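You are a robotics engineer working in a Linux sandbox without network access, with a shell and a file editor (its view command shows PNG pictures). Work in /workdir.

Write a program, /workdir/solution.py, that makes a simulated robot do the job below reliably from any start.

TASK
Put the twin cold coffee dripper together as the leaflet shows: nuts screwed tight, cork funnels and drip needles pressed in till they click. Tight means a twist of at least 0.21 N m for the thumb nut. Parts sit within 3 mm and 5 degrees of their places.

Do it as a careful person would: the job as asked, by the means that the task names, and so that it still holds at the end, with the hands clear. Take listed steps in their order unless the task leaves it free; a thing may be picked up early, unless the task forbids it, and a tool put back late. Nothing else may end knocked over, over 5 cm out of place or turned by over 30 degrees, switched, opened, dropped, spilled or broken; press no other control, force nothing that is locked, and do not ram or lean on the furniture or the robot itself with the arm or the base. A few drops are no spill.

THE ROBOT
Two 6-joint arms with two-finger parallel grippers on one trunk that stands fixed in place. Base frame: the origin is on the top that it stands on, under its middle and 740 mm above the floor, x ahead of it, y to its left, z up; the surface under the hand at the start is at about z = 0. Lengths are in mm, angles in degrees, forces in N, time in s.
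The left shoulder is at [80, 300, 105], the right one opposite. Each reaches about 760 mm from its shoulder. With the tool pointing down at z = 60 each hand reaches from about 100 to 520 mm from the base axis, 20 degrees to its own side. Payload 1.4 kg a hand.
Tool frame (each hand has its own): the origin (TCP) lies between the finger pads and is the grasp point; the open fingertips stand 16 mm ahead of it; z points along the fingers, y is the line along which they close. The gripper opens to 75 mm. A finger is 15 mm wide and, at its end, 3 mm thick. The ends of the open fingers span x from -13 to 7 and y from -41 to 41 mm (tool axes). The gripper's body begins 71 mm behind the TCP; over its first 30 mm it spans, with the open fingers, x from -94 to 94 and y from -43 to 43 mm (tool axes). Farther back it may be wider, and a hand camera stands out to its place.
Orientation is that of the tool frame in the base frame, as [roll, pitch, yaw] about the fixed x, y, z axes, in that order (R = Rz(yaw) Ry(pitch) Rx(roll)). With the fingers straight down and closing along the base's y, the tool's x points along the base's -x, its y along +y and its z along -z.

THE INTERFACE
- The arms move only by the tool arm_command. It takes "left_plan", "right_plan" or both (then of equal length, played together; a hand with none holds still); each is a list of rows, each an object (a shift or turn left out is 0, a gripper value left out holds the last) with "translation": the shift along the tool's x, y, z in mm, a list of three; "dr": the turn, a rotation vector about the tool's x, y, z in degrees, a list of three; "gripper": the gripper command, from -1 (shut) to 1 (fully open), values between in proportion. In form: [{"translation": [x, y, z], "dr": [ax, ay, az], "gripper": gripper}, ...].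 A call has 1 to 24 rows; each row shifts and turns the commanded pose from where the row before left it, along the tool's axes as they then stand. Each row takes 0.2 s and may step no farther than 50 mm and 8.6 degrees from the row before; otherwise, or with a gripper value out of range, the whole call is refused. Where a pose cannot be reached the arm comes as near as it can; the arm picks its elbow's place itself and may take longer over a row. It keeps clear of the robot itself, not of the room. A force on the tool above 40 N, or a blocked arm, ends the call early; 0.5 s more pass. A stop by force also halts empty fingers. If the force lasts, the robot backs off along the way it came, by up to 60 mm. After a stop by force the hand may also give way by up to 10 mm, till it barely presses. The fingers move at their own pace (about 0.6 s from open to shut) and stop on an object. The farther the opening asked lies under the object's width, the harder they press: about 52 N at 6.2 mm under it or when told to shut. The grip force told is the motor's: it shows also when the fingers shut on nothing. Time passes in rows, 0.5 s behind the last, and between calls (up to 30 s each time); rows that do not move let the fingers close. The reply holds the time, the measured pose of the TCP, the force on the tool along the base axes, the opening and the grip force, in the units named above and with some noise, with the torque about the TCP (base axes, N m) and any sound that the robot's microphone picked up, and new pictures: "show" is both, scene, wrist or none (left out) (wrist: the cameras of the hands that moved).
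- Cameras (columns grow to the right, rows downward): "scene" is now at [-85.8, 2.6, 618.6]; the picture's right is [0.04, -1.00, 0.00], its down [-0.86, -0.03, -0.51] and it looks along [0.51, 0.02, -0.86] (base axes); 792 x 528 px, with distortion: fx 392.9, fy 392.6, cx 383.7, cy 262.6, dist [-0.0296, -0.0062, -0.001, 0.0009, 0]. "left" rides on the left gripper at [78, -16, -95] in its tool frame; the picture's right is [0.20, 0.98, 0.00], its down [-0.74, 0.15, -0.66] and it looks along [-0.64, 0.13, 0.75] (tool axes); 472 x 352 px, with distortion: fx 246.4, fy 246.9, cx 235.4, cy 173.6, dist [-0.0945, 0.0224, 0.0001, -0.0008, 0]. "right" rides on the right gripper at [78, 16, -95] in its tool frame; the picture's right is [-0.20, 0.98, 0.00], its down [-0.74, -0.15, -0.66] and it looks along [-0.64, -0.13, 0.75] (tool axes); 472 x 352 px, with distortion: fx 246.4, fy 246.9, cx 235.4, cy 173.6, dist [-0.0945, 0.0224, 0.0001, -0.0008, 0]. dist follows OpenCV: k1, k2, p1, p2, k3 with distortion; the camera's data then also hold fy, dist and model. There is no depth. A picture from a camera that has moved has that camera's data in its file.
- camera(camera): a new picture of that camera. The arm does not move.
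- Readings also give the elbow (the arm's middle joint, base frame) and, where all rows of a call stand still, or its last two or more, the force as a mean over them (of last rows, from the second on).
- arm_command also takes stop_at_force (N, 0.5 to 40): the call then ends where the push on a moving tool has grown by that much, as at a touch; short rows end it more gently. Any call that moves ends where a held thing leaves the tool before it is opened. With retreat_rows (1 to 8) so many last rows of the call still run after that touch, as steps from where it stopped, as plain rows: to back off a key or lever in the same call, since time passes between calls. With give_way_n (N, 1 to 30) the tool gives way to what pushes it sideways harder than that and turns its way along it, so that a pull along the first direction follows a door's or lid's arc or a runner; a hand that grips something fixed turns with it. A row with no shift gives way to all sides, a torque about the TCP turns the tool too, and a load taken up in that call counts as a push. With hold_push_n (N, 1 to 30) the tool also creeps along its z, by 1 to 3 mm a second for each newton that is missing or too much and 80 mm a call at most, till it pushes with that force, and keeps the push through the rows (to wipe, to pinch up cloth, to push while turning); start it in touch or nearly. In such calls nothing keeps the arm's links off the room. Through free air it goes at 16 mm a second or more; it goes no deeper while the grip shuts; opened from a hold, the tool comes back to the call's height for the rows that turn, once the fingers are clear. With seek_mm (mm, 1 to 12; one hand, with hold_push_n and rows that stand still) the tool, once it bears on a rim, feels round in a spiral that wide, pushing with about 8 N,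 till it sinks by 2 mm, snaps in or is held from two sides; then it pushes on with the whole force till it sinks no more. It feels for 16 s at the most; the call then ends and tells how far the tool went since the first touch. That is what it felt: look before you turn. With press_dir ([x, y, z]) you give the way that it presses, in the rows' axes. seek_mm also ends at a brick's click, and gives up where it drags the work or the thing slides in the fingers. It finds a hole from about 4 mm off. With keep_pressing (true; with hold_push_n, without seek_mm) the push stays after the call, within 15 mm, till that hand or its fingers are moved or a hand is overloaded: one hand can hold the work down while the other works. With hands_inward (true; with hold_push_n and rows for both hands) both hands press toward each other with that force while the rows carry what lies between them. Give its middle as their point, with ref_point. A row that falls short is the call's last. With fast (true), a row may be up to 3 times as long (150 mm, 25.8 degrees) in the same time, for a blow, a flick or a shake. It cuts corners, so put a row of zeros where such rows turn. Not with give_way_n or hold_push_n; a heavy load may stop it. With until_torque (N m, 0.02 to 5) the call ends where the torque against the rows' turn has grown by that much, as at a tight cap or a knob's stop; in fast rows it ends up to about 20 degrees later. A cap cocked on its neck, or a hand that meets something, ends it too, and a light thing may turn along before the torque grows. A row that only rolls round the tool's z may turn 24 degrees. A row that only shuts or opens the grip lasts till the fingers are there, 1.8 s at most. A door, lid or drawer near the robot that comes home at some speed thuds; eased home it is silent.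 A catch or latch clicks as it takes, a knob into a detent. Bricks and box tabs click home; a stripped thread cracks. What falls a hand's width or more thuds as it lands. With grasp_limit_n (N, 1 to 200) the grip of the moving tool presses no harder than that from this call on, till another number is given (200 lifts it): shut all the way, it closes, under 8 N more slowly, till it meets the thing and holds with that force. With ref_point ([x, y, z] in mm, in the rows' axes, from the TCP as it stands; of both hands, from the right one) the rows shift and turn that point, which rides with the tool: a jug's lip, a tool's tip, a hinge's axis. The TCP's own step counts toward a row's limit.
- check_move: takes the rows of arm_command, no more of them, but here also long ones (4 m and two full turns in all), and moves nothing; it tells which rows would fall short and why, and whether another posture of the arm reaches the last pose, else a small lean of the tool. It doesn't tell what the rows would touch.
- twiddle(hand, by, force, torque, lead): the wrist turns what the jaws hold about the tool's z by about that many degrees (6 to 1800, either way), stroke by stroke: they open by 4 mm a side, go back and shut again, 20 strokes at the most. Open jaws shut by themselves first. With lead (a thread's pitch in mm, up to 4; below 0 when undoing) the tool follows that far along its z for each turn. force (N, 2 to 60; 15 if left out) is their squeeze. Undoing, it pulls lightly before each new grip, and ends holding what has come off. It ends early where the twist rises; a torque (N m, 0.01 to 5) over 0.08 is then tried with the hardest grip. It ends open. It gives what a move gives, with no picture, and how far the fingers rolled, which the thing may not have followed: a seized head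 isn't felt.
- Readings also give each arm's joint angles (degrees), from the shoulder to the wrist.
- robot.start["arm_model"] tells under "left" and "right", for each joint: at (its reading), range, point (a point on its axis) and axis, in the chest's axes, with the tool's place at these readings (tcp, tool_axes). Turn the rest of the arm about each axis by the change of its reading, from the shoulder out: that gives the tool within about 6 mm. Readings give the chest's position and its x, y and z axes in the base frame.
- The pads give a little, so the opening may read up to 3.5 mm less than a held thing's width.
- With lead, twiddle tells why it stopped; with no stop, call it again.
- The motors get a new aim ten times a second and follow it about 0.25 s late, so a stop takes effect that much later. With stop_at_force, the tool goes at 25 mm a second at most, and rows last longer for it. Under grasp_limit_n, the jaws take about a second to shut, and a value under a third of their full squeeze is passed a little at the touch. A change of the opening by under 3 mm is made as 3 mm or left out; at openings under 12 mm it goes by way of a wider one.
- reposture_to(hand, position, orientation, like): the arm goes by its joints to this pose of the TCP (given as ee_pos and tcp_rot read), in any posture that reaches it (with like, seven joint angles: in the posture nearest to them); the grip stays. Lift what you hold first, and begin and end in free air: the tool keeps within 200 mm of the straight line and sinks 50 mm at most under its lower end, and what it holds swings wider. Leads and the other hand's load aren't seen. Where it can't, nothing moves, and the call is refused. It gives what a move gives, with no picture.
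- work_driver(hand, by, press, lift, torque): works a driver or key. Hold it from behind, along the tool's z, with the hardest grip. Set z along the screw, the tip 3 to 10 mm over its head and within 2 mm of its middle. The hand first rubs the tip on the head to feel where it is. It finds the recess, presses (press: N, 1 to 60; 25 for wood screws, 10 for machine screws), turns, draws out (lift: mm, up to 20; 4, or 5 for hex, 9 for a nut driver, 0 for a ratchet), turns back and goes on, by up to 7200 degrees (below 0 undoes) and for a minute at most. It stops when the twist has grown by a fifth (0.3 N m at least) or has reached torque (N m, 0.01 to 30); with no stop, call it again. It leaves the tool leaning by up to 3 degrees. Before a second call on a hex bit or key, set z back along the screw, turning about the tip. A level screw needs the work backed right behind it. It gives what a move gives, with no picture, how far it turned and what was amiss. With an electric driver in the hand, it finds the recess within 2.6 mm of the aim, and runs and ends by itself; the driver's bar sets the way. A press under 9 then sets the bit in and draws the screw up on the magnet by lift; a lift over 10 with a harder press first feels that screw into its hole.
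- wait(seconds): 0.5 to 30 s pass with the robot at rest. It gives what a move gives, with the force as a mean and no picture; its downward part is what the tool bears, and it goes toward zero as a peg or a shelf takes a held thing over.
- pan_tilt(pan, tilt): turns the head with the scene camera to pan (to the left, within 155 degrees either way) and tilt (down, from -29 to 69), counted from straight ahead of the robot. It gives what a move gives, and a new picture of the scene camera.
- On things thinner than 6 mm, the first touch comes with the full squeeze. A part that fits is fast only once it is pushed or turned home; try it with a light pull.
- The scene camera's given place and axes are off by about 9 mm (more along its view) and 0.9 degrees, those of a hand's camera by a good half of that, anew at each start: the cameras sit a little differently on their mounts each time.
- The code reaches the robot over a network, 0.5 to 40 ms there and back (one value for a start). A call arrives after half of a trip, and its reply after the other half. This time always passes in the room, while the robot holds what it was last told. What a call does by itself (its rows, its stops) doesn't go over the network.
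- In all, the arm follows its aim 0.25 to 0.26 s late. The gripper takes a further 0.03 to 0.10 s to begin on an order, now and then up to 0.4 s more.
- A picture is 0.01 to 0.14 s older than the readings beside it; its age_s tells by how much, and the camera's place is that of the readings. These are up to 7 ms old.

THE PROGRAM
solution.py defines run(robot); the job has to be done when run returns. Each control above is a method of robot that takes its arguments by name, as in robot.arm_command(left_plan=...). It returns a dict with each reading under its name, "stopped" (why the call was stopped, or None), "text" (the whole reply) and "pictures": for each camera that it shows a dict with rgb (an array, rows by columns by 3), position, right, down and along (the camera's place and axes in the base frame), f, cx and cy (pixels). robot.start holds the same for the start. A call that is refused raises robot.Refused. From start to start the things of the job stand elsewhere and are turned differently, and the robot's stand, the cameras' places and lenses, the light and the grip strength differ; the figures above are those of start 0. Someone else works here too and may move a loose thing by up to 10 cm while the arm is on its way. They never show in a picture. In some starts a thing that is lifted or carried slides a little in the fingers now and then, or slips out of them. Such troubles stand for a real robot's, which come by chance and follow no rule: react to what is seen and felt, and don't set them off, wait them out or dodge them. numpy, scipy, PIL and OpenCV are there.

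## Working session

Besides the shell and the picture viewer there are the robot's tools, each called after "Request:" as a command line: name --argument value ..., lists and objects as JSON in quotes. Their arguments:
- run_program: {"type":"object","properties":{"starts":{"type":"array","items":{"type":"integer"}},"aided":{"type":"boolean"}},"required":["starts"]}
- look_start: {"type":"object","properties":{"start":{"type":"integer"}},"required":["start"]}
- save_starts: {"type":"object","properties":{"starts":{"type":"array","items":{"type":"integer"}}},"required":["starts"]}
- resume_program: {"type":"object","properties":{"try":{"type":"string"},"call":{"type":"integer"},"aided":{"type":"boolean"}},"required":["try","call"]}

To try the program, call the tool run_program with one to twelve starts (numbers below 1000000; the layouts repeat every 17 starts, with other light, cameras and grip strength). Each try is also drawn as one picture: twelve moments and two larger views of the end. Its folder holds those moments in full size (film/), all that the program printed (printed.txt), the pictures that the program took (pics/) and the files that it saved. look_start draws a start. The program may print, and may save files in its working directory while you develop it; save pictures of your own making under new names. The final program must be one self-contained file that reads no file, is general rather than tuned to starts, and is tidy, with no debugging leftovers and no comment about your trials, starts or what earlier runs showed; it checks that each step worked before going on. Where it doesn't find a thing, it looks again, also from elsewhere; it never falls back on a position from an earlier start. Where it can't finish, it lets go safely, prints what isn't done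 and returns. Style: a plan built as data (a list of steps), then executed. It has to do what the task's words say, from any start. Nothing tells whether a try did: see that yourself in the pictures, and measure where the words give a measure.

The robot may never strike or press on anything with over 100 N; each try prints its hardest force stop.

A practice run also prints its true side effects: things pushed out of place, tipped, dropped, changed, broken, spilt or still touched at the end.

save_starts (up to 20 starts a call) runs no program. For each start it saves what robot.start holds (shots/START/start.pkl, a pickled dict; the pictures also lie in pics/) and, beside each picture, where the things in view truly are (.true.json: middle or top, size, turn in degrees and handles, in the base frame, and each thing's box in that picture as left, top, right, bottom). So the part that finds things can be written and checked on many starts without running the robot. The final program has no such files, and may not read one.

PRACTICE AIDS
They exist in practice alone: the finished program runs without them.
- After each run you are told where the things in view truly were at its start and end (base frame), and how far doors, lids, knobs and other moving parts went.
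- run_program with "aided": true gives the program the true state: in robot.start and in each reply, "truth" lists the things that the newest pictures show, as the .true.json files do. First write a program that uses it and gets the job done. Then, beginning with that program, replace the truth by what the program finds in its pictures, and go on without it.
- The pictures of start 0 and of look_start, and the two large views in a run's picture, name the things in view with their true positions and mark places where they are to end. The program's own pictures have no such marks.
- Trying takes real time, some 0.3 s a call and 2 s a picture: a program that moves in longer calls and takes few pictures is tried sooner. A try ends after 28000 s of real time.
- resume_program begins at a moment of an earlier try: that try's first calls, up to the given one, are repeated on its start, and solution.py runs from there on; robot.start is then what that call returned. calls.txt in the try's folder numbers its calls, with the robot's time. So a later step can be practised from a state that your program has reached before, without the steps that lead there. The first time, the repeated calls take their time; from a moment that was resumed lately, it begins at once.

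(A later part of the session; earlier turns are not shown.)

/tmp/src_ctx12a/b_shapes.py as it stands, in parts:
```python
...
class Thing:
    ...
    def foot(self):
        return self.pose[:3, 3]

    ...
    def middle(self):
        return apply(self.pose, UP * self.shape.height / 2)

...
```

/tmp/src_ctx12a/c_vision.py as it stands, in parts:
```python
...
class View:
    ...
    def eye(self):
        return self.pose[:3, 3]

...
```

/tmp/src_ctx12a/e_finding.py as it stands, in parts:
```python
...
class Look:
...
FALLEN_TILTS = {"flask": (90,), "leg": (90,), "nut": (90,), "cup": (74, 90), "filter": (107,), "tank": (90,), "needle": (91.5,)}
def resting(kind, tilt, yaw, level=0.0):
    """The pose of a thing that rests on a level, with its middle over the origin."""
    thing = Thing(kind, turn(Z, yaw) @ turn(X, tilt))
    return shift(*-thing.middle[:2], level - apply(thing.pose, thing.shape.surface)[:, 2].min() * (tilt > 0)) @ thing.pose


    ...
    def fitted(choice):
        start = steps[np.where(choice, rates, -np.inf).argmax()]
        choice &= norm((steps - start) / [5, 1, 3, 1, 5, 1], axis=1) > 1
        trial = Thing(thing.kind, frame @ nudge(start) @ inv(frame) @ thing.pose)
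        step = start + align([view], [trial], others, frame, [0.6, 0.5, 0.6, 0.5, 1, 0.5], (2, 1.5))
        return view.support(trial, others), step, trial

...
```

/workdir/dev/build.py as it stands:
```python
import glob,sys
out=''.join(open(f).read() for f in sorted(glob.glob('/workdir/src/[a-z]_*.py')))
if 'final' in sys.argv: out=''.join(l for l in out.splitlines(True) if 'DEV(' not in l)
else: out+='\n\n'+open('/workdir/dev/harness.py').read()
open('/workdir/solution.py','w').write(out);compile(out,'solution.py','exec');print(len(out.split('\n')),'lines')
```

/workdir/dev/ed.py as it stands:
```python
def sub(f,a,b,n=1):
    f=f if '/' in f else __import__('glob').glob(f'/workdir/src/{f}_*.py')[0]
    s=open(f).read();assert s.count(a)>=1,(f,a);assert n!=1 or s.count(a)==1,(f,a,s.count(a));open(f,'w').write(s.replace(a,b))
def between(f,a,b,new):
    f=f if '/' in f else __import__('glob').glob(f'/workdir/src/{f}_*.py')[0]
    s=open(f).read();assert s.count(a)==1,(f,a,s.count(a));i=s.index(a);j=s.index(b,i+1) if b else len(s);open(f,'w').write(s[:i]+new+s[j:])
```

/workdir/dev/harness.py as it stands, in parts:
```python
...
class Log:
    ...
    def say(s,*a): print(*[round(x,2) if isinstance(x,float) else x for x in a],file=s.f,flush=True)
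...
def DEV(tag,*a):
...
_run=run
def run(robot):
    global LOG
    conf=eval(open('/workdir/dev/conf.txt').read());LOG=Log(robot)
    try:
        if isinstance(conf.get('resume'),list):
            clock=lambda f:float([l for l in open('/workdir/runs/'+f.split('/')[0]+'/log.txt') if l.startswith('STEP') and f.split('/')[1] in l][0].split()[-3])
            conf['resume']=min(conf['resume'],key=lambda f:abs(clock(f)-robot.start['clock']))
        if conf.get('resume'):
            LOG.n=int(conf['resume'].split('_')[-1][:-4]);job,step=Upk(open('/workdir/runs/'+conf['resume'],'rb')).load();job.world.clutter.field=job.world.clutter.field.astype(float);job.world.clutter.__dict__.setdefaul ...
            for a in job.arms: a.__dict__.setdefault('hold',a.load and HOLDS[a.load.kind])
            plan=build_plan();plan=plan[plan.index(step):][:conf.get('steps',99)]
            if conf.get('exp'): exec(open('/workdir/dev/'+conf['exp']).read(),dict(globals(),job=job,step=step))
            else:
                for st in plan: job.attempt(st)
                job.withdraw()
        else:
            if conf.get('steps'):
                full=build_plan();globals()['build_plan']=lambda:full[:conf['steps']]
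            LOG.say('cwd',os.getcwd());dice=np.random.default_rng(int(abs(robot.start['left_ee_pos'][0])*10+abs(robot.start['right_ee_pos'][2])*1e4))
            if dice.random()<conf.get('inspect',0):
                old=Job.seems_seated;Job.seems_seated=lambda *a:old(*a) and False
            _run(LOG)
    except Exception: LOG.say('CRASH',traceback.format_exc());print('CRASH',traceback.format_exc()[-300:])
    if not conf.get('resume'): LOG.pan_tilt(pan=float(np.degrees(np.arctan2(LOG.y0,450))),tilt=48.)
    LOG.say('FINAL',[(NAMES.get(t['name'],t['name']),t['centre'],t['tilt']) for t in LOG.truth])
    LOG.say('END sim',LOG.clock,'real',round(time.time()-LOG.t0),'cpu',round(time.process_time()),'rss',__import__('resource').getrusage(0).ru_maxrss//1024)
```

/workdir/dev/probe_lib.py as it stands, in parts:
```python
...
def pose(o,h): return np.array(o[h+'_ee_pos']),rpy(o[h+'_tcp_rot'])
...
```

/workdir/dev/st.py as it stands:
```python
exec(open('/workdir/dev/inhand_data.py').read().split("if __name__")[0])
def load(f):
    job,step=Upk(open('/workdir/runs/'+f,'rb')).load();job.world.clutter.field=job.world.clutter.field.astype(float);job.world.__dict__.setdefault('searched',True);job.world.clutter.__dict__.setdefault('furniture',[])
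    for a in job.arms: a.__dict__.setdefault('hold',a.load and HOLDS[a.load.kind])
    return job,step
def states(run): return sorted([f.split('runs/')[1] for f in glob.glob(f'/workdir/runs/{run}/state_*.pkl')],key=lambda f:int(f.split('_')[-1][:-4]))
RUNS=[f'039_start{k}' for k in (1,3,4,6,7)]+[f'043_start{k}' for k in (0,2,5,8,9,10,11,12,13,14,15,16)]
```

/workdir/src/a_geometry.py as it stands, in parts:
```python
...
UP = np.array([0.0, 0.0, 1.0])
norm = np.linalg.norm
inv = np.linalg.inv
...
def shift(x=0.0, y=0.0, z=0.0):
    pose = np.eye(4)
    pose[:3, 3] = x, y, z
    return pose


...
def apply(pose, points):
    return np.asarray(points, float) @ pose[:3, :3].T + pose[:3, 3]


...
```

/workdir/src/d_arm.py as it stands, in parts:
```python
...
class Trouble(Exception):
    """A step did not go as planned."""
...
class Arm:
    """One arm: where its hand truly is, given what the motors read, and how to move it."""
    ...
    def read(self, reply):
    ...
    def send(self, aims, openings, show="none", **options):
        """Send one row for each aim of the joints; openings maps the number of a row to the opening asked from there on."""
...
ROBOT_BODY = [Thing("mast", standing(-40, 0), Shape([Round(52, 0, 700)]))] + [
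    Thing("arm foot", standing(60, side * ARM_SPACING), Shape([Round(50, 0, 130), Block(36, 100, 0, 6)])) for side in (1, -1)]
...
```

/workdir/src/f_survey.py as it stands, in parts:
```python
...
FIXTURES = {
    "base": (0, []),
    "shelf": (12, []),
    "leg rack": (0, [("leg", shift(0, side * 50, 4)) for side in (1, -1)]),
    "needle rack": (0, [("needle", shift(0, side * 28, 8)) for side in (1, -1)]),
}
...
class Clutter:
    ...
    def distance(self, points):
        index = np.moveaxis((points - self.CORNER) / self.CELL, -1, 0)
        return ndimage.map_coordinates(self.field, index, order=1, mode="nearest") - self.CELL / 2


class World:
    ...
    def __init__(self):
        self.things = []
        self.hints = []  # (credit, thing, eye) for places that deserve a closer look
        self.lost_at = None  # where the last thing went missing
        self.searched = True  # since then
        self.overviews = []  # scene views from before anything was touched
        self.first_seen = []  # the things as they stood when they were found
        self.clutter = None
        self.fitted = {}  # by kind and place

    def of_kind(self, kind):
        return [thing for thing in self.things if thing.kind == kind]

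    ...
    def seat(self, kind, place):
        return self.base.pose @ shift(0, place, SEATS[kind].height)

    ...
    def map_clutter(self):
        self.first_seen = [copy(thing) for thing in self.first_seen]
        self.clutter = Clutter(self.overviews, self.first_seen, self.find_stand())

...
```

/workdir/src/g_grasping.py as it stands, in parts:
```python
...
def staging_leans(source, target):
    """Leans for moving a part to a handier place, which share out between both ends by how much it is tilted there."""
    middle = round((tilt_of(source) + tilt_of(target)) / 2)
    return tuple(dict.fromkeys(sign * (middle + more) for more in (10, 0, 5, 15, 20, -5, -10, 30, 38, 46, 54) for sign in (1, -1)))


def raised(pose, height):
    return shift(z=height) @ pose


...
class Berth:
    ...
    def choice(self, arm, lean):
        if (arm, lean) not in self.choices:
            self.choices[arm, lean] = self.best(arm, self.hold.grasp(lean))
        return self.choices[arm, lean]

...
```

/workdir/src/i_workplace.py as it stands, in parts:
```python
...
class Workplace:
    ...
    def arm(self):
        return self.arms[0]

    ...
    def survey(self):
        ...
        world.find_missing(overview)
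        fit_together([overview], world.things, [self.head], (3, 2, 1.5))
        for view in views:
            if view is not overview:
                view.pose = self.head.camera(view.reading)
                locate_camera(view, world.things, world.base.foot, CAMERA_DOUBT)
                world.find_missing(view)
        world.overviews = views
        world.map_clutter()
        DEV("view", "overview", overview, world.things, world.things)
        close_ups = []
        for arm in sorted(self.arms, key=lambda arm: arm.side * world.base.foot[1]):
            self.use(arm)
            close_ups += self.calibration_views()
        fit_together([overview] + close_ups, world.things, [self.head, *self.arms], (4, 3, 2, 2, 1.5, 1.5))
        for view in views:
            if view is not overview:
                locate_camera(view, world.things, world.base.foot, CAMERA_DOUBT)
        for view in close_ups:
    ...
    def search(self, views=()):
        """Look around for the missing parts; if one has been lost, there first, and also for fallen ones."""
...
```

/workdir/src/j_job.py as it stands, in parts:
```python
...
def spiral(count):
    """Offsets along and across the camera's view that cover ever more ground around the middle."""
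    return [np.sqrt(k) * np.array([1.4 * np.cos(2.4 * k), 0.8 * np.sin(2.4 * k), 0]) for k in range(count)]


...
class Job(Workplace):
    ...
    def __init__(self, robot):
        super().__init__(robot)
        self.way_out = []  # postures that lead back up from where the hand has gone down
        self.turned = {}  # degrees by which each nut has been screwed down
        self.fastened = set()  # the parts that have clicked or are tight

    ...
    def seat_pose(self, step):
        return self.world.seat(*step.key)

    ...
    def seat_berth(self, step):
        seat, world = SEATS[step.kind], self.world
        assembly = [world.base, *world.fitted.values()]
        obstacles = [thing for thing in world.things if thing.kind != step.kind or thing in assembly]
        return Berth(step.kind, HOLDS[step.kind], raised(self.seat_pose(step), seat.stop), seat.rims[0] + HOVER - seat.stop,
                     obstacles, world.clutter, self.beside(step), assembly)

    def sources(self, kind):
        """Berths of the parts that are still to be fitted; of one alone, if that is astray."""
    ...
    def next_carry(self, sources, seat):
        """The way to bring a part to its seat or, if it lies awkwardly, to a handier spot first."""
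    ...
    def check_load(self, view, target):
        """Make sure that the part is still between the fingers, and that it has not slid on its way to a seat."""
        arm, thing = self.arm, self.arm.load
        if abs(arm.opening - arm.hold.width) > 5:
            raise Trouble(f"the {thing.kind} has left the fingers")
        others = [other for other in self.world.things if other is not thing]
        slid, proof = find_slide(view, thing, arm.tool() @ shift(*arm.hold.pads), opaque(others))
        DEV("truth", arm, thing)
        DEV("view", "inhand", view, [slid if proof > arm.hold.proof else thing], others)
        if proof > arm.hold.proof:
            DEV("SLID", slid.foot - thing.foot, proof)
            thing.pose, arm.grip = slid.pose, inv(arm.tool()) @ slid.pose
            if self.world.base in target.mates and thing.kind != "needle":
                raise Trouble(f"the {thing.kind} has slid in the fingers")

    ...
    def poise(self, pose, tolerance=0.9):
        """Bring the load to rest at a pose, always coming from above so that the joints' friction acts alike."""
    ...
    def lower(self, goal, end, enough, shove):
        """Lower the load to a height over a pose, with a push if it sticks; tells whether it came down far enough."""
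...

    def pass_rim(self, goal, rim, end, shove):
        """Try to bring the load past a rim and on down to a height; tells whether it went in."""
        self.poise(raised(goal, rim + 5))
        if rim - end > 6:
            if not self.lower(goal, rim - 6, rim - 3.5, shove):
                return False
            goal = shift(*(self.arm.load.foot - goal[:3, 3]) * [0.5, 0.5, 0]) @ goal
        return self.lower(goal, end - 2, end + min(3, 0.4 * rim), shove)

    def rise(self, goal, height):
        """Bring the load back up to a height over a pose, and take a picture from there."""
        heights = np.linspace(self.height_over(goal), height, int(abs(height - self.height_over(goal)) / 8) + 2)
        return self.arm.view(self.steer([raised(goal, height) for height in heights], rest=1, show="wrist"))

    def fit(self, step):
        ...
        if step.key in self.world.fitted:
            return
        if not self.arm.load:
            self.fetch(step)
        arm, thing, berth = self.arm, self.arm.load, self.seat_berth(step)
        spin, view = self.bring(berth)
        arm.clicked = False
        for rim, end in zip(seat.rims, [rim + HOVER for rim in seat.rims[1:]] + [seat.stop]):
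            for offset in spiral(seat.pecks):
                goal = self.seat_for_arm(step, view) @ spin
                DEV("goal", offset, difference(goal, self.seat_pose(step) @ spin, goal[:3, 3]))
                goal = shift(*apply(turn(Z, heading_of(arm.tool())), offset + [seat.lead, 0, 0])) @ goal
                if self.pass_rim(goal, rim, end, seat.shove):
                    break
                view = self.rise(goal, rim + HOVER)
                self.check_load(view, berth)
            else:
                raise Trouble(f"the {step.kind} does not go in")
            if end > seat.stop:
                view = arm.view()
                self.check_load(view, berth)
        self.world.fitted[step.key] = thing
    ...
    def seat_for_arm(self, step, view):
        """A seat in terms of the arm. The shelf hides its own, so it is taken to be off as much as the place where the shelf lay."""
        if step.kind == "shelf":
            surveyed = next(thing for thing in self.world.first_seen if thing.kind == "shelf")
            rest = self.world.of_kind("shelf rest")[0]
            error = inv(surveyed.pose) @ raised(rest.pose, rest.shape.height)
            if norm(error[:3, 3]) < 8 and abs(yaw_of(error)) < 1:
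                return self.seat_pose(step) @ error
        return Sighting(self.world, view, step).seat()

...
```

```bash
cd /workdir && f(){ grep -v "^route\|^   thing" runs/052_start$1/log.txt | sed -n "/$2/,/TROUBLE/p" | grep -v "$3" | cut -c1-170 | head -$4; echo; }; f 27 "state_439" "^  #\|^review\|^settle\|^pinpoint\|^poise\|pic.*inh" 70; f 28 state_150 "^  #\|^review\|^settle\|^poise\|pic.*inh" 60
```

```text
STEP fit the right tank state_439.pkl sim 961.6 real 1684
take tank [608.36 330.1    0.  ] left 51.52 35.0 -0.0 to [367.69 -25.82 179.  ] 0.0
   pic v136_approach.jpg
   pic v137_look.jpg
   truth tank [609.0, 327.0, 48.0] [0.0, 95.0] tilt 0 yaw -33.0 | believed-true [-3.24  6.11] -1.3 tilt 0.0
gripped 54.8 [ 1.08  0.06 -0.13  0.09  0.26 -0.11]
inhand [ 1.03  0.08 -2.15 -0.    2.69 -0.  ] 98.89 [ 2.14  0.15 -2.16  0.    3.58  0.  ] 96.79
   truth tank [551.0, 322.0, 139.0] [91.0, 187.0] tilt 1 yaw -34.0 | believed-true [-2.63  8.63] 4.7 tilt 1.6
bring 29.28 -50.25
inhand [ 0.95  0.04 -2.15 -0.19  2.49  0.01] 94.81 [ 1.98 -0.06 -2.12  0.03  3.64 -0.  ] 92.3
   truth tank [358.0, -13.0, 276.0] [222.0, 329.0] tilt 10 yaw -84.0 | believed-true [-1.62  4.77] 12.4 tilt 9.5
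inhand [ 0.75 -0.04 -2.11  0.1   2.55 -0.  ] 93.62 [ 0.6  -0.04 -1.66  0.12  3.14 -0.01] 93.22
   truth tank [369.0, -27.0, 258.0] [210.0, 306.0] tilt 1 yaw -84.0 | believed-true [-0.8   3.87] 4.9 tilt 0.3
locate [-0.92 -0.36  0.25  0.1   0.17  0.25] 0.76 {('shelf', 0.0): array([ 1.85, -1.06]), ('filter', -50.0): array([ 0.13, -0.64])}
   pic v141_seat.jpg
goal [0. 0. 0.] [ 0.9  -1.66  0.24  0.1   0.17  0.43]
lower [-0.21  0.14 18.14 -0.25 -0.18  0.04] 18 20.5
lower [-0.15 -0.32 16.02 -0.32 -0.25  0.14] 15.0 20.0
inhand [ 0.61  0.03 -2.12 -0.06  2.52  0.  ] 94.1 [-0.02  0.02 -1.   -0.16  3.24  0.01] 94.04
   truth tank [369.0, -32.0, 237.0] [190.0, 285.0] tilt 1 yaw -83.0 | believed-true [-0.66  4.32] 5.3 tilt 0.2
locate [-0.46 -0.31  0.65  0.06  0.1   0.35] 0.76 {('cup', -50.0): array([-0.99, -0.09]), ('shelf', 0.0): array([ 2.49, -1.28]), ('leg', -115.0): array([-0.51,  0.28])}
   pic v143_seat.jpg
goal [0. 0. 0.] [ 1.25 -1.67  0.65  0.06  0.1   0.57]
shove 3.0 4.54
lower [-2.24  0.58  3.34 -0.26 -0.06 -0.16] 1 3.5
shove 3.0 4.25
lower [-0.57  1.05  3.2  -0.38 -0.37 -0.05] -2.0 2.8
inhand [ 0.7  -0.05 -2.07  0.1   2.64 -0.  ] 94.63 [ 0.53 -0.02 -1.66  0.14  3.19 -0.01] 94.73
   truth tank [369.0, -31.0, 248.0] [199.0, 297.0] tilt 2 yaw -83.0 | believed-true [-1.19  4.59] 6.0 tilt 1.4
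locate [-0.79 -0.21  0.13  0.15  0.26  0.23] 0.72 {('cup', -50.0): array([-0.37, -0.19]), ('shelf', 0.0): array([ 2.05, -0.93])}
   pic v145_seat.jpg
goal [-1.03  0.54  0.  ] [ 1.03 -1.33  0.11  0.15  0.26  0.39]
shove 3.0 5.37
lower [-0.32 -0.78  3.94 -0.4  -0.47  0.14] 1 3.5
inhand [ 0.72 -0.04 -2.12  0.07  2.59 -0.  ] 93.99 [ 0.59 -0.06 -1.7   0.14  3.24 -0.01] 94.8
   truth tank [368.0, -30.0, 247.0] [198.0, 296.0] tilt 2 yaw -84.0 | believed-true [-1.29  4.59] 5.5 tilt 1.1
locate [-1.21  0.56  0.03 -0.01  0.14  0.43] 0.72 {('cup', -50.0): array([-0.91,  0.06]), ('shelf', 0.0): array([ 2.49, -0.64]), ('leg', -115.0): array([-0.49,  0.25])}
   pic v147_seat.jpg
goal [ 0.17 -1.13  0.  ] [ 0.61 -0.01  0.02 -0.01  0.14  0.7 ]
shove 3.0 5.29
lower [-1.65  1.54  4.24 -0.06 -0.11 -0.04] 1 3.5
inhand [ 0.71 -0.04 -2.08  0.1   2.66 -0.  ] 94.05 [ 0.52 -0.01 -1.65  0.16  3.18 -0.01] 94.0
   truth tank [368.0, -30.0, 249.0] [200.0, 298.0] tilt 2 yaw -83.0 | believed-true [-1.33  4.58] 5.8 tilt 1.5
locate [-1.26  0.97  0.53 -0.06  0.22  0.35] 0.68 {('cup', -50.0): array([-0.42,  0.09]), ('shelf', 0.0): array([ 1.58, -0.78])}
   pic v149_seat.jpg
goal [1.48 1.1  0.  ] [ 0.08  0.28  0.53 -0.06  0.22  0.54]
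shove 3.0 4.55
lower [-1.2  -0.05  3.54 -0.17 -0.3   0.02] 1 3.5
inhand [ 0.7  -0.04 -2.14  0.1   2.55 -0.  ] 93.54 [ 0.59 -0.   -1.71  0.09  3.24 -0.01] 94.17
   truth tank [369.0, -32.0, 245.0] [196.0, 293.0] tilt 1 yaw -84.0 | believed-true [0.43 5.99] 5.5 tilt 1.0
locate [-0.07  1.51  0.41  0.02  0.04  0.54] 0.73 {('cup', -50.0): array([-1.07,  0.06]), ('shelf', 0.0): array([ 2.68, -1.  ]), ('leg', -115.0): array([-0.62,  0.11])}
   pic v151_seat.jpg
goal [-2.76 -0.28  0.  ] [1.81 0.6  0.41 0.02 0.04 0.86]
shove 3.0 4.8
lower [ 0.65 -1.55  3.95 -0.48 -0.31 -0.29] 1 3.5
inhand [ 0.69 -0.08 -2.07  0.11  2.67 -0.  ] 94.48 [ 0.51 -0.03 -1.67  0.09  3.18 -0.  ] 94.66
   truth tank [366.0, -28.0, 249.0] [200.0, 298.0] tilt 2 yaw -84.0 | believed-true [0.55 5.67] 5.5 tilt 1.6
locate [-0.34  1.91  0.34 -0.06  0.16  0.47] 0.71 {('cup', -50.0): array([-0.86,  0.08]), ('shelf', 0.0): array([ 2.47, -0.62])}
   pic v153_seat.jpg
goal [ 2.64 -0.96  0.  ] [ 1.5   1.39  0.33 -0.06  0.16  0.75]
shove 3.0 4.47
lower [-1.8   2.16  3.64  0.08  0.08 -0.14] 1 3.5
inhand [ 0.74 -0.07 -2.1   0.11  2.64 -0.  ] 94.27 [ 0.59 -0.05 -1.7   0.14  3.24 -0.01] 94.59
   truth tank [369.0, -31.0, 247.0] [198.0, 295.0] tilt 2 yaw -84.0 | believed-true [0.16 5.38] 5.6 tilt 1.2
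locate [-0.14  1.53  0.24  0.12  0.18  0.4 ] 0.73 {('cup', -50.0): array([-0.66, -0.02]), ('shelf', 0.0): array([ 2.37, -1.08])}
   pic v155_seat.jpg
goal [-0.89  1.89  0.  ] [1.76 0.45 0.23 0.12 0.18 0.62]
shove 3.0 4.91
lower [-2.23 -1.09  3.45 -0.59 -0.14 -0.02] 1 3.5
shove 3.0 4.65

STEP fit the shelf state_150.pkl sim 294.6 real 586
take shelf [251.28 -37.51  12.  ] right 53.08 25.0 90.09 to [376.52 -37.14 126.  ] 0.0
   pic v060_approach.jpg
pinpoint [-0.17 -0.94  0.72]
   pic v061_look.jpg
   truth shelf [245.0, -30.0, 17.0] [12.0, 22.0] tilt 0 yaw -90.0 | believed-true [ 4.22 -6.67] 0.7 tilt 0.0
gripped 57.4 [-0.97  0.14 -0.24 -0.28 -0.06 -0.26]
inhand [ 0.12 -0.03  0.11  0.34  0.12  0.21] 239.2 [ 1.65  0.29 -2.09 -0.44 -0.32  0.1 ] 200.7
   truth shelf [243.0, -60.0, 97.0] [88.0, 106.0] tilt 2 yaw -90.0 | believed-true [ 5.36 -8.34] 5.4 tilt 1.6
bring 25.48 90.15
inhand [ 0.09 -0.02  0.12  0.27  0.09  0.2 ] 219.88 [ 1.69  0.16 -2.17 -0.36 -0.19 -0.02] 175.35
   truth shelf [362.0, -47.0, 188.0] [169.0, 208.0] tilt 8 yaw -89.0 | believed-true [ 6.22 -9.3 ] 13.9 tilt 8.6
inhand [-0.06  0.02  0.24  0.29  0.2   0.08] 207.01 [ 1.79  0.11 -2.38  0.18 -1.61 -0.02] 129.44
   truth shelf [372.0, -32.0, 167.0] [162.0, 172.0] tilt 0 yaw -90.0 | believed-true [ 4.6  -7.76] -0.7 tilt 0.2
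goal [0. 0. 0.] [-2.09  3.4   0.72 -0.    0.   -0.18]
shove 4 24.91
lower [ 0.16 -1.1  24.53 -0.05 -0.31 -0.11] 20 22.5
inhand [ 1.58 -0.02 -0.62 -0.06  0.06  0.05] 207.83 [ 1.64  0.2  -2.11 -0.43 -0.29 -0.04] 177.24
   truth shelf [370.0, -26.0, 166.0] [160.0, 171.0] tilt 0 yaw -90.0 | believed-true [ 4.47 -7.83] 0.4 tilt 0.2
goal [-1.03  0.54  0.  ] [-2.09  3.4   0.72 -0.    0.   -0.18]
shove 4 25.08
lower [ 1.38  0.35 24.45 -0.15 -0.67 -0.07] 20 22.5
inhand [ 0.14 -0.04  0.08  0.26  0.18  0.19] 213.1 [ 1.73  0.25 -2.28  0.22 -1.72 -0.07] 128.42
   truth shelf [369.0, -27.0, 167.0] [161.0, 173.0] tilt 0 yaw -90.0 | believed-true [ 5.28 -7.93] 0.5 tilt 0.4
goal [ 0.17 -1.13  0.  ] [-2.09  3.4   0.72 -0.    0.   -0.18]
shove 4 24.98
lower [ 0.58  0.45 24.62  0.15 -0.75 -0.1 ] 20 22.5
inhand [ 1.64  0.   -0.79  0.06  0.11  0.  ] 200.65 [ 1.64  0.21 -2.16 -0.42 -0.25 -0.08] 169.67
   truth shelf [370.0, -26.0, 167.0] [161.0, 173.0] tilt 0 yaw -90.0 | believed-true [ 5.81 -8.24] 0.9 tilt 0.3
goal [1.48 1.1  0.  ] [-2.09  3.4   0.72 -0.    0.   -0.18]
shove 4 24.69
lower [ 0.44  1.07 24.23  0.25 -0.65  0.05] 20 22.5
inhand [ 1.63  0.01 -0.82  0.29  0.16 -0.01] 194.41 [ 1.68  0.17 -2.21 -0.44 -0.09 -0.1 ] 164.62
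   truth shelf [367.0, -24.0, 171.0] [165.0, 176.0] tilt 0 yaw -90.0 | believed-true [ 4.95 -7.51] 0.3 tilt 0.5
goal [-2.76 -0.28  0.  ] [-2.09  3.4   0.72 -0.    0.   -0.18]
shove 4 25.04
lower [-0.63  0.09 24.59  0.34 -0.6   0.18] 20 22.5
inhand [ 2.09 -0.09 -0.87 -0.32  1.44  0.09] 194.53 [ 1.69  0.15 -2.32 -0.3  -0.06 -0.18] 154.53
   truth shelf [368.0, -28.0, 170.0] [165.0, 176.0] tilt 0 yaw -90.0 | believed-true [ 5.88 -8.84] -0.1 tilt 0.6
goal [ 2.64 -0.96  0.  ] [-2.09  3.4   0.72 -0.    0.   -0.18]
shove 4 25.11
lower [ 0.91  0.51 24.55  0.44 -0.66  0.25] 20 22.5
inhand [ 2.04 -0.07 -0.84 -0.24  1.44  0.13] 200.79 [ 1.61  0.21 -2.28 -0.38 -0.11 -0.14] 162.92
   truth shelf [371.0, -23.0, 168.0] [162.0, 173.0] tilt 0 yaw -90.0 | believed-true [ 4.41 -7.7 ] 0.1 tilt 0.5
goal [-0.89  1.89  0.  ] [-2.09  3.4   0.72 -0.    0.   -0.18]
shove 4 24.94
lower [ 0.6  -0.77 24.35  0.45 -0.66 -0.15] 20 22.5
inhand [ 2.12 -0.12 -0.84 -0.37  1.41  0.06] 196.02 [ 1.7   0.17 -2.33 -0.18 -0.06 -0.17] 155.04
   truth shelf [366.0, -27.0, 170.0] [164.0, 175.0] tilt 1 yaw -90.0 | believed-true [ 4.8  -8.57] 0.5 tilt 0.8
TROUBLE fit the shelf the shelf does not go in
```

```bash
cd /workdir && f(){ grep -v "^route\|^   thing" runs/052_start$1/log.txt | sed -n "/$2/,/TROUBLE/p" | grep -v "$3" | cut -c1-230 | head -$4; echo; }; f 32 "state_323" "XX" 30; f 36 state_75 "XX" 30; grep -B6 -A6 "^lost" runs/052_start3[35]/log.txt | cut -d- -f2- | grep -v "  #\|route" | cut -c1-150
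```

```text
STEP fit the right cup state_323.pkl sim 698.6 real 1387
take cup [511.16 541.24   0.  ] left 32.9 50.0 100.0 to [363.62 110.57 118.  ] 0.0
  #324 arm_command left t=704.6 real=6.0 rows=23 F=[-8.2, 1.9, -3.6] w=75.1 
review cup [511.16 541.24   0.  ] [ 1.52 -1.52  0.  ] 0.65
   pic v099_approach.jpg
  #325 arm_command left t=706.9 real=2.6 rows=8 F=[-1.7, -1.3, 0.0] w=75.1 
review cup [512.68 539.72   0.  ] [ 0.04 -1.87  0.  ] 0.54
pinpoint [-0.9   3.32 -1.46]
   pic v100_look.jpg
   truth cup [514.0, 551.0, 34.0] [0.0, 68.0] tilt 0 yaw -114.0 | believed-true [-2.17 -9.83] -1.5 tilt 0.0
  #326 arm_command left t=708.4 real=1.7 rows=4 F=[1.1, 0.5, -1.2] w=75.1 
settle [ 6.12 -0.99  1.89] [1.1, 0.5, -1.2]
  #327 arm_command left t=709.1 real=0.6 rows=1 F=[0.9, -0.4, -1.2] w=75.1 
settle [ 8.19  0.92 14.65] [0.9, -0.4, -1.2]
TROUBLE fit the right cup the left hand has come down on something

STEP fit the left cork state_75.pkl sim 218.2 real 486
  #76 arm_command right t=224.4 real=4.8 rows=24 F=[-1.0, 3.6, -4.3] w=75.0 
  #77 arm_command right t=227.0 real=2.6 rows=10 F=[3.2, 3.6, -4.9] w=75.0 
take cork [  86.13 -148.44   -0.  ] left 41.31 10.0 -80.0 to [363.95 122.62  88.5 ] 0.0
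  #78 arm_command left t=232.5 real=3.8 rows=24 F=[-0.6, 0.0, -0.2] w=75.0 
  #79 arm_command left t=236.4 real=4.2 rows=17 F=[-0.7, -1.1, -0.2] w=75.0 
review cork [  86.13 -148.44   -0.  ] [ 0.33 -0.67 -0.  ] 0.61
   pic v029_approach.jpg
  #80 arm_command left t=238.8 real=2.8 rows=8 F=[-0.9, 0.3, 1.4] w=75.0 
review cork [  86.46 -149.11   -0.  ] [ 1.52 -0.2   0.  ] 0.49
pinpoint [-0.45  0.83  1.07]
   pic v030_look.jpg
   truth cork [166.0, 247.0, 8.0] [0.0, 16.0] tilt 0 yaw -10.0 | believed-true [ -78.46 -395.48] 1.1 tilt 0.0
  #81 arm_command left t=240.0 real=1.0 rows=3 F=[0.3, -0.7, 1.5] w=75.0 
settle [-2.17 -1.02  7.05] [0.3, -0.7, 1.5]
  #82 arm_command left t=240.8 real=0.5 rows=1 F=[-0.3, 3.8, -0.2] w=75.0 {'left hand out of reach, approached as far as the arm can': "row 1 (row 1: the arm would meet the robot's body; short by 5.0 mm and 0.0 degrees)"}
TROUBLE fit the left cork the left arm fell short

review lid [472.97 148.28   0.  ] [2.2 4.2 0. ] 0.76
   pic v177_approach.jpg
review lid [475.17 152.48   0.  ] [-1.02 18.48  0.  ] 0.02
runs/052_start33/log.txt:lost lid [475.17 152.48   0.  ]
   pic v178_look.jpg
found lid [489.95  57.61   0.  ] 0.87
take lid [489.95  57.61   0.  ] left 53.65 42.0 0.0 to [369.19 223.84 272.  ] 0.0
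-
review flask [150.8  184.78  -0.  ] [-1.48  1.7  -0.  ] 0.31
review cork [289.   277.62  -0.  ] [-2.67  2.48  0.  ] 0.77
review nut [198.21 255.61  -0.  ] [-2.13  1.92  0.  ] 0.64
review nut [204.01 305.84   0.  ] [-1.34  2.49  0.  ] 0.2
runs/052_start35/log.txt:lost nut [204.01 305.84   0.  ]
   pic v016_approach.jpg
search ['nut'] [204.01 305.84  15.  ]
-
review cup [477.63 244.28  -0.  ] [-0.92  0.9   0.  ] 0.53
review tank [496.79 356.66  -0.  ] [-2.14  1.42 -0.  ] 0.7
   pic v103_approach.jpg
review cup [476.7  245.18  -0.  ] [-0.55 -0.44 -0.  ] 0.13
0.  ]
   pic v104_look.jpg
found cup [474.56 294.19   0.  ] 0.56
take cup [474.56 294.19   0.  ] left 55.59 28.0 70.0 to [375.04  21.67 118.  ] 0.0
```

```bash
cd /workdir && cat > /tmp/e1.py <<'EOF'
exec(open('/workdir/dev/ed.py').read())
sub('f','''        self.first_seen = [copy(thing) for thing in self.first_seen]
''','')
sub('f','''        self.clutter = None
''','''        self.surveyed = {}  # the poses of the things when the survey was done, by kind
        self.clutter = None
''')
sub('i','''        world.map_clutter()
        DEV("world", self)''','''        world.map_clutter()
        world.surveyed = {thing.kind: thing.pose for thing in world.things if thing.kind in FIXTURES}
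        DEV("world", self)''')
sub('f','the poses of the things when the survey was done, by kind','the poses of the fixtures at the end of the survey, by kind')
sub('j','''            surveyed = next(thing for thing in self.world.first_seen if thing.kind == "shelf")
''','')
sub('j','inv(surveyed.pose) @','inv(self.world.surveyed["shelf"]) @')
sub('j','''        self.fastened = set()''','''        self.slides = []  # a part for each time that it has seemed to slide
        self.fastened = set()''')
sub('j','''        DEV("view", "inhand", view, [slid if proof > arm.hold.proof else thing], others)
        if proof > arm.hold.proof:
            DEV("SLID", slid.foot - thing.foot, proof)
''','''        DEV("view", "inhand", view, [slid if proof > arm.hold.proof else thing], others)
        if proof > arm.hold.proof * (1 + 0.6 * self.slides.count(thing)):  # a misleading glint would show again each time
            DEV("SLID", slid.foot - thing.foot, proof)
            self.slides.append(thing)
''')
between('j','''    def pass_rim(''','''    def rise(''','''    def pass_rim(self, goal, rim, end, shove, allowance):
        """Try to bring the load past a rim and on down to a height; tells whether it went in, allowing for an error in its height."""
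        self.poise(raised(goal, rim + 5))
        if rim - end > 6:
            if not self.lower(goal, rim - 6, rim - 3.5 + allowance, shove):
                return False
            goal = shift(*(self.arm.load.foot - goal[:3, 3]) * [0.5, 0.5, 0]) @ goal
        return self.lower(goal, end - 2, end + min(3, 0.4 * rim) + allowance, shove)

''')
sub('j','''            for offset in spiral(seat.pecks):''','''            for number, offset in enumerate(spiral(seat.pecks)):''')
sub('j','''seat.shove):
                    break''','''seat.shove, min(0.6 * number, 1.5) * (rim < 8)):
                    break''')
EOF
python3 /tmp/e1.py; grep -n "first_seen" src/*; python3 dev/build.py; sed -i "s/job.world.clutter.__dict__.setdefault('furniture',\[\])/job.world.clutter.__dict__.setdefault('furniture',[]);job.__dict__.setdefault('slides',[]);job.world.__dict__.setdefault('surveyed',{t.kind:t.pose for t in job.world.first_seen})/" dev/st.py dev/harness.py; python3 dev/build.py
cat > /tmp/t6.py <<'EOF'
exec(open('/workdir/dev/st.py').read())
job,step=load('052_start30/state_94.pkl');w=job.world
for t in w.things: print(t.kind,t.foot.round(),end='; ')
for yaw in (78-90,78+90,78,258):
  th=Thing('flask',shift(391,88,0)@resting('flask',90,yaw));print('\naxis',th.pose[:3,2])
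  w.things.append(th)
  src=job.sources('flask')
  for a in job.arms:
    print(a.name,[(l,round(src[0].choice(a,l)[0])) for l in staging_leans(src[0].pose,np.eye(4))])
  try:
    c=job.next_carry(src,job.seat_berth(step));print(c.merit,c.arm.name,c.target.pose[:3,3])
  except Trouble as e: print(e)
  w.things.remove(th)
EOF
export OMP_NUM_THREADS=1 OPENBLAS_NUM_THREADS=1; python3 /tmp/t6.py
```

```text
src/f_survey.py:141:        self.first_seen = []  # the things as they stood when they were found
src/f_survey.py:177:        self.first_seen.append(thing if thing.kind in FIXTURES else copy(thing))
src/f_survey.py:185:        self.clutter = Clutter(self.overviews, self.first_seen, self.find_stand())
src/f_survey.py:190:        align(self.overviews, [frame], self.first_seen, frame.pose, [25, 25, 0, 0, 0, 2], search=True)
src/f_survey.py:191:        DEV("stand", inv(self.base.pose)[:2] @ frame.pose[:, 3], [view.bears_out(frame, self.first_seen) for view in self.overviews])
src/f_survey.py:192:        return [Thing("pump stand", frame.pose)] * any(view.bears_out(frame, self.first_seen) > 0.25 for view in self.overviews)
2526 lines
2526 lines
base [389. 267.  -0.]; shelf [264. 267.  12.]; leg rack [510. 266.   0.]; leg [509. 317.   4.]; leg [509. 216.   4.]; needle rack [248.  52.  -0.]; needle [248.  79.   8.]; needle [248.  23.   8.]; tank [625. -64.   0.]; tank [531. 600.  -0.]; cork [319.  61.   0.]; filter [316. 520.  -0.]; filter [403.  48.  -0.]; lid [522. -32.  -0.]; lid [499. 396.   0.]; flask [389. 317.  19.]; cup [440. 523.  -0.]; nut [175. 382.   0.]; nut [237. 451.   0.]; cup [155. 174.  -0.]; cork [ 97. 481.   0.]; 
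axis [-0.21 -0.98  0.  ]
left [(55, -496), (-55, -999), (45, -523), (-45, -999), (50, -504), (-50, -999), (60, -492), (-60, -999), (65, -492), (-65, -999), (40, -999), (-40, -999), (35, -999), (-35, -999), (75, -488), (-75, -999), (83, 12), (-83, 11), (91, 13), (-91, 13), (99, 15), (-99, 14)]
right [(55, -999), (-55, -2), (45, -999), (-45, -9), (50, -999), (-50, -7), (60, -999), (-60, -28), (65, -999), (-65, -6), (40, -999), (-40, -11), (35, -999), (-35, -24), (75, -999), (-75, -490), (83, -999), (-83, -494), (91, -999), (-91, -502), (99, -999), (-99, -999)]
12.179198556320914 right [ 480. -100.    0.]

axis [0.21 0.98 0.  ]
left [(55, -486), (-55, 17), (45, -498), (-45, 16), (50, -491), (-50, 15), (60, -485), (-60, 18), (65, 16), (-65, 19), (40, -501), (-40, -509), (35, -515), (-35, -999), (75, 15), (-75, 18), (83, 16), (-83, 17), (91, 17), (-91, 11), (99, 13), (-99, 14)]
right [(55, -999), (-55, -999), (45, -999), (-45, -999), (50, -999), (-50, -999), (60, -999), (-60, -999), (65, -999), (-65, -999), (40, -999), (-40, -999), (35, -999), (-35, -999), (75, -999), (-75, -999), (83, -999), (-83, -999), (91, -999), (-91, -999), (99, -504), (-99, -999)]
41.066794830267526 left [200. 600.   0.]

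axis [ 0.98 -0.21  0.  ]
left [(55, -999), (-55, -999), (45, -999), (-45, -999), (50, -999), (-50, -999), (60, -999), (-60, -999), (65, -999), (-65, -999), (40, -999), (-40, -999), (35, -999), (-35, -999), (75, -511), (-75, -999), (83, -493), (-83, -999), (91, -488), (-91, -999), (99, -488), (-99, -999)]
right [(55, -999), (-55, -999), (45, -999), (-45, -999), (50, -999), (-50, -999), (60, -999), (-60, -999), (65, -999), (-65, -999), (40, -999), (-40, -999), (35, -999), (-35, -999), (75, -542), (-75, -999), (83, -516), (-83, -999), (91, -504), (-91, -999), (99, -500), (-99, -999)]
neither hand can get at the flask

axis [-0.98  0.21  0.  ]
left [(55, -999), (-55, -488), (45, -999), (-45, -488), (50, -999), (-50, -488), (60, -999), (-60, -489), (65, -999), (-65, -489), (40, -999), (-40, -492), (35, -999), (-35, -496), (75, -999), (-75, -488), (83, -999), (-83, 11), (91, -999), (-91, 10), (99, -999), (-99, -490)]
right [(55, -503), (-55, -489), (45, -506), (-45, -489), (50, -508), (-50, -489), (60, -502), (-60, -488), (65, -500), (-65, -488), (40, -511), (-40, -498), (35, -527), (-35, -504), (75, -492), (-75, 9), (83, -492), (-83, 11), (91, -999), (-91, 8), (99, -999), (-99, -500)]
12.237704134632459 left [200. 636.  27.]
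```

```bash
cd /workdir && grep -l "left the tool" runs/*/log.txt runs/*/printed.txt 2>/dev/null | while read f; do echo -n "$f: "; awk '/^STEP|^step|^take/{s=$0} /left the tool/{print substr(s,1,70); exit}' $f; done; ls runs | wc -l; grep -l "'thud'" runs/*/log.txt
```

```text
runs/023_start0/log.txt: step [ -3.96  -4.4    3.01   0.04  -1.59 -79.24] [ 0.28  0.36 -0.43  1
runs/039_start4/log.txt: take flask [276.98 276.48   0.  ] left 55.71 15.0 -10.0
runs/043_start12/log.txt: take flask [487.81 275.04   0.  ] left 56.72 15.0 -0.0
runs/043_start14/log.txt: take shelf [255.49 262.11  12.  ] left 45.26 20.0 -90.46
runs/043_start9/log.txt: take cup [121.92 562.49  -0.  ] left 58.6 28.0 80.0
runs/047_start23/log.txt: take flask [292.42 156.63  -0.  ] right 51.66 45.0 60.0 to [ 370.42 -2
runs/052_start30/log.txt: take flask [479.74  61.15   0.  ] left 57.67 15.0 -0.14 to [388.74 216
104
runs/039_start4/log.txt
runs/043_start9/log.txt
runs/047_start17/log.txt
```

```bash
cd /workdir && cat > dev/sim_fall.py <<'EOF'
exec(open('/workdir/dev/st.py').read())
import re
def cases(kind,n,seed=0):
    rng=np.random.default_rng(seed);runs=[f'052_start{k}' for k in (27,28,29,31,32,33,34,35)]+['047_start18','047_start21','047_start22','047_start25']
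    out=0
    while out<n:
        run=runs[rng.integers(len(runs))];L=[l for l in open(f'/workdir/runs/{run}/log.txt') if l.startswith('STEP fit') and f' {kind} ' in l]
        if not L: continue
        job,step=load(run+'/'+re.search(r'state_\d+.pkl',L[rng.integers(len(L))])[0]);w=job.world
        for a in job.arms: a.shunned=[]
        loose=[t for t in w.of_kind(kind) if t not in w.fitted.values()]
        if job.arm.load or not loose or step.key in w.fitted: continue
        th=min(loose,key=lambda t:norm(t.foot-job.seat_pose(step)[:3,3]));w.things.remove(th)
        p=th.foot+(job.seat_pose(step)[:3,3]-th.foot)*max(0,rng.uniform(-1,1))+rng.normal(0,35,3);p[2]=0
        yaw=rng.uniform(0,360);new=Thing(kind,shift(*p)@resting(kind,FALLEN_TILTS[kind][0],yaw))
        gap=lambda t:min(o.distance(apply(t.pose,t.shape.surface)).min() for o in w.things+ROBOT_BODY+[w.clutter])
        if gap(new)<0.5: continue
        if kind in('flask','tank','nut'):
            d=np.cross(new.pose[:3,2],UP)
            for k in range(int(rng.uniform(0,60))):
                t=Thing(kind,shift(*2*d)@new.pose)
                if gap(t)<0.5: break
                new=t
        if new.foot[0]<40: continue
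        w.things.append(new);out+=1
        yield run,job,step,new
def chain(job,step,th):
    hops=[]
    for hop in range(5):
        src,seat=job.sources(step.kind),job.seat_berth(step)
        try: c=job.next_carry(src,seat)
        except Trouble as e: return False,hops
        if c.arm is not job.arm: job.arms.reverse()
        hops.append((c.source.kind,round(c.merit)))
        if c.target is seat: return True,hops
        c.source.close[0].pose=c.target.pose
    return False,hops
if __name__=='__main__':
  for kind in sys.argv[2:]:
    ok=[];t0=time.time()
    for run,job,step,th in cases(kind,int(sys.argv[1])):
        p=th.middle.round();near=sorted((round(o.distance(apply(th.pose,th.shape.surface)).min()),o.kind) for o in job.world.things+ROBOT_BODY if o is not th)[:2];t1=time.time()
        r,h=chain(job,step,th);ok.append(r)
        if not r: print(' ',run,p,near,h,round(time.time()-t1),flush=True)
    print(kind,np.mean(ok),round(time.time()-t0),flush=True)
EOF
export OMP_NUM_THREADS=1 OPENBLAS_NUM_THREADS=1; (python3 dev/sim_fall.py 30 flask cup > /tmp/f1.txt 2>&1 & python3 dev/sim_fall.py 15 leg tank filter needle nut > /tmp/f2.txt 2>&1; wait); cat /tmp/f1.txt /tmp/f2.txt
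```

```text
  047_start21 [ 193. -262.   27.] [(1, 'needle'), (3, 'needle rack')] [] 1
  052_start32 [114. 383.  27.] [(1, 'arm foot'), (79, 'nut')] [] 1
  047_start21 [ 135. -254.   27.] [(2, 'arm foot'), (39, 'needle rack')] [] 1
  047_start25 [427. 259.  27.] [(1, 'base'), (8, 'cup')] [] 1
  052_start35 [130. 214.  27.] [(1, 'arm foot'), (27, 'nut')] [] 1
flask 0.8333333333333334 86
  052_start28 [459. 102.  30.] [(4, 'lid'), (7, 'base')] [] 1
cup 0.9666666666666667 44
  052_start27 [ 428. -267.    8.] [(2, 'cup'), (12, 'tank')] [] 1
  052_start27 [ 433. -163.    8.] [(13, 'base'), (22, 'cup')] [] 0
  052_start32 [381. 410.   8.] [(17, 'nut'), (34, 'tank')] [] 1
leg 0.8 35
tank 1.0 75
  052_start31 [436. 130.  14.] [(4, 'base'), (27, 'tank')] [] 1
  047_start21 [ 600. -363.   14.] [(58, 'tank'), (81, 'lid')] [] 1
filter 0.8666666666666667 306
  052_start35 [295. -19.   7.] [(5, 'shelf rest'), (17, 'base')] [] 1
  052_start28 [ 187. -285.    7.] [(10, 'needle rack'), (57, 'arm foot')] [] 1
  052_start34 [ 243. -176.    7.] [(6, 'needle rack'), (17, 'shelf rest')] [] 1
needle 0.8 41
  052_start35 [110. 262.  13.] [(1, 'arm foot'), (119, 'shelf rest')] [] 1
  052_start31 [116. 334.  13.] [(1, 'arm foot'), (84, 'shelf rest')] [] 1
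  047_start25 [ 79. 187.  13.] [(2, 'arm foot'), (123, 'shelf rest')] [] 1
nut 0.8 85
```

```bash
cd /workdir && python3 - <<'EOF'
s=open('dev/harness.py').read()
s=s.replace('''            _run(LOG)
''','''            if conf.get('drop'):
                todo=[k for k in conf['drop'] if dice.random()<conf.get('share',1)];send=Arm.send
                def dropping(self,aims,openings,show='none',**o):
                    if self.load and not openings and len(aims)>7 and self.load.kind in todo and dice.random()<0.4:
                        todo.remove(self.load.kind);k=int(dice.integers(4,len(aims)))
                        send(self,aims[:k],{k-3:min(self.opening+7,75)});send(self,[self.aim]*3,{0:0});LOG.say('NOTE dropped',self.load.kind,self.load.foot,self.reply.get('heard'))
                        raise Trouble('dropped for practice')
                    return send(self,aims,openings,show,**o)
                Arm.send=dropping
            _run(LOG)
''')
open('dev/harness.py','w').write(s)
EOF
echo "{'drop':['flask','cork','leg'],'steps':8}" > dev/conf.txt; python3 dev/build.py
```

```text
2535 lines
```

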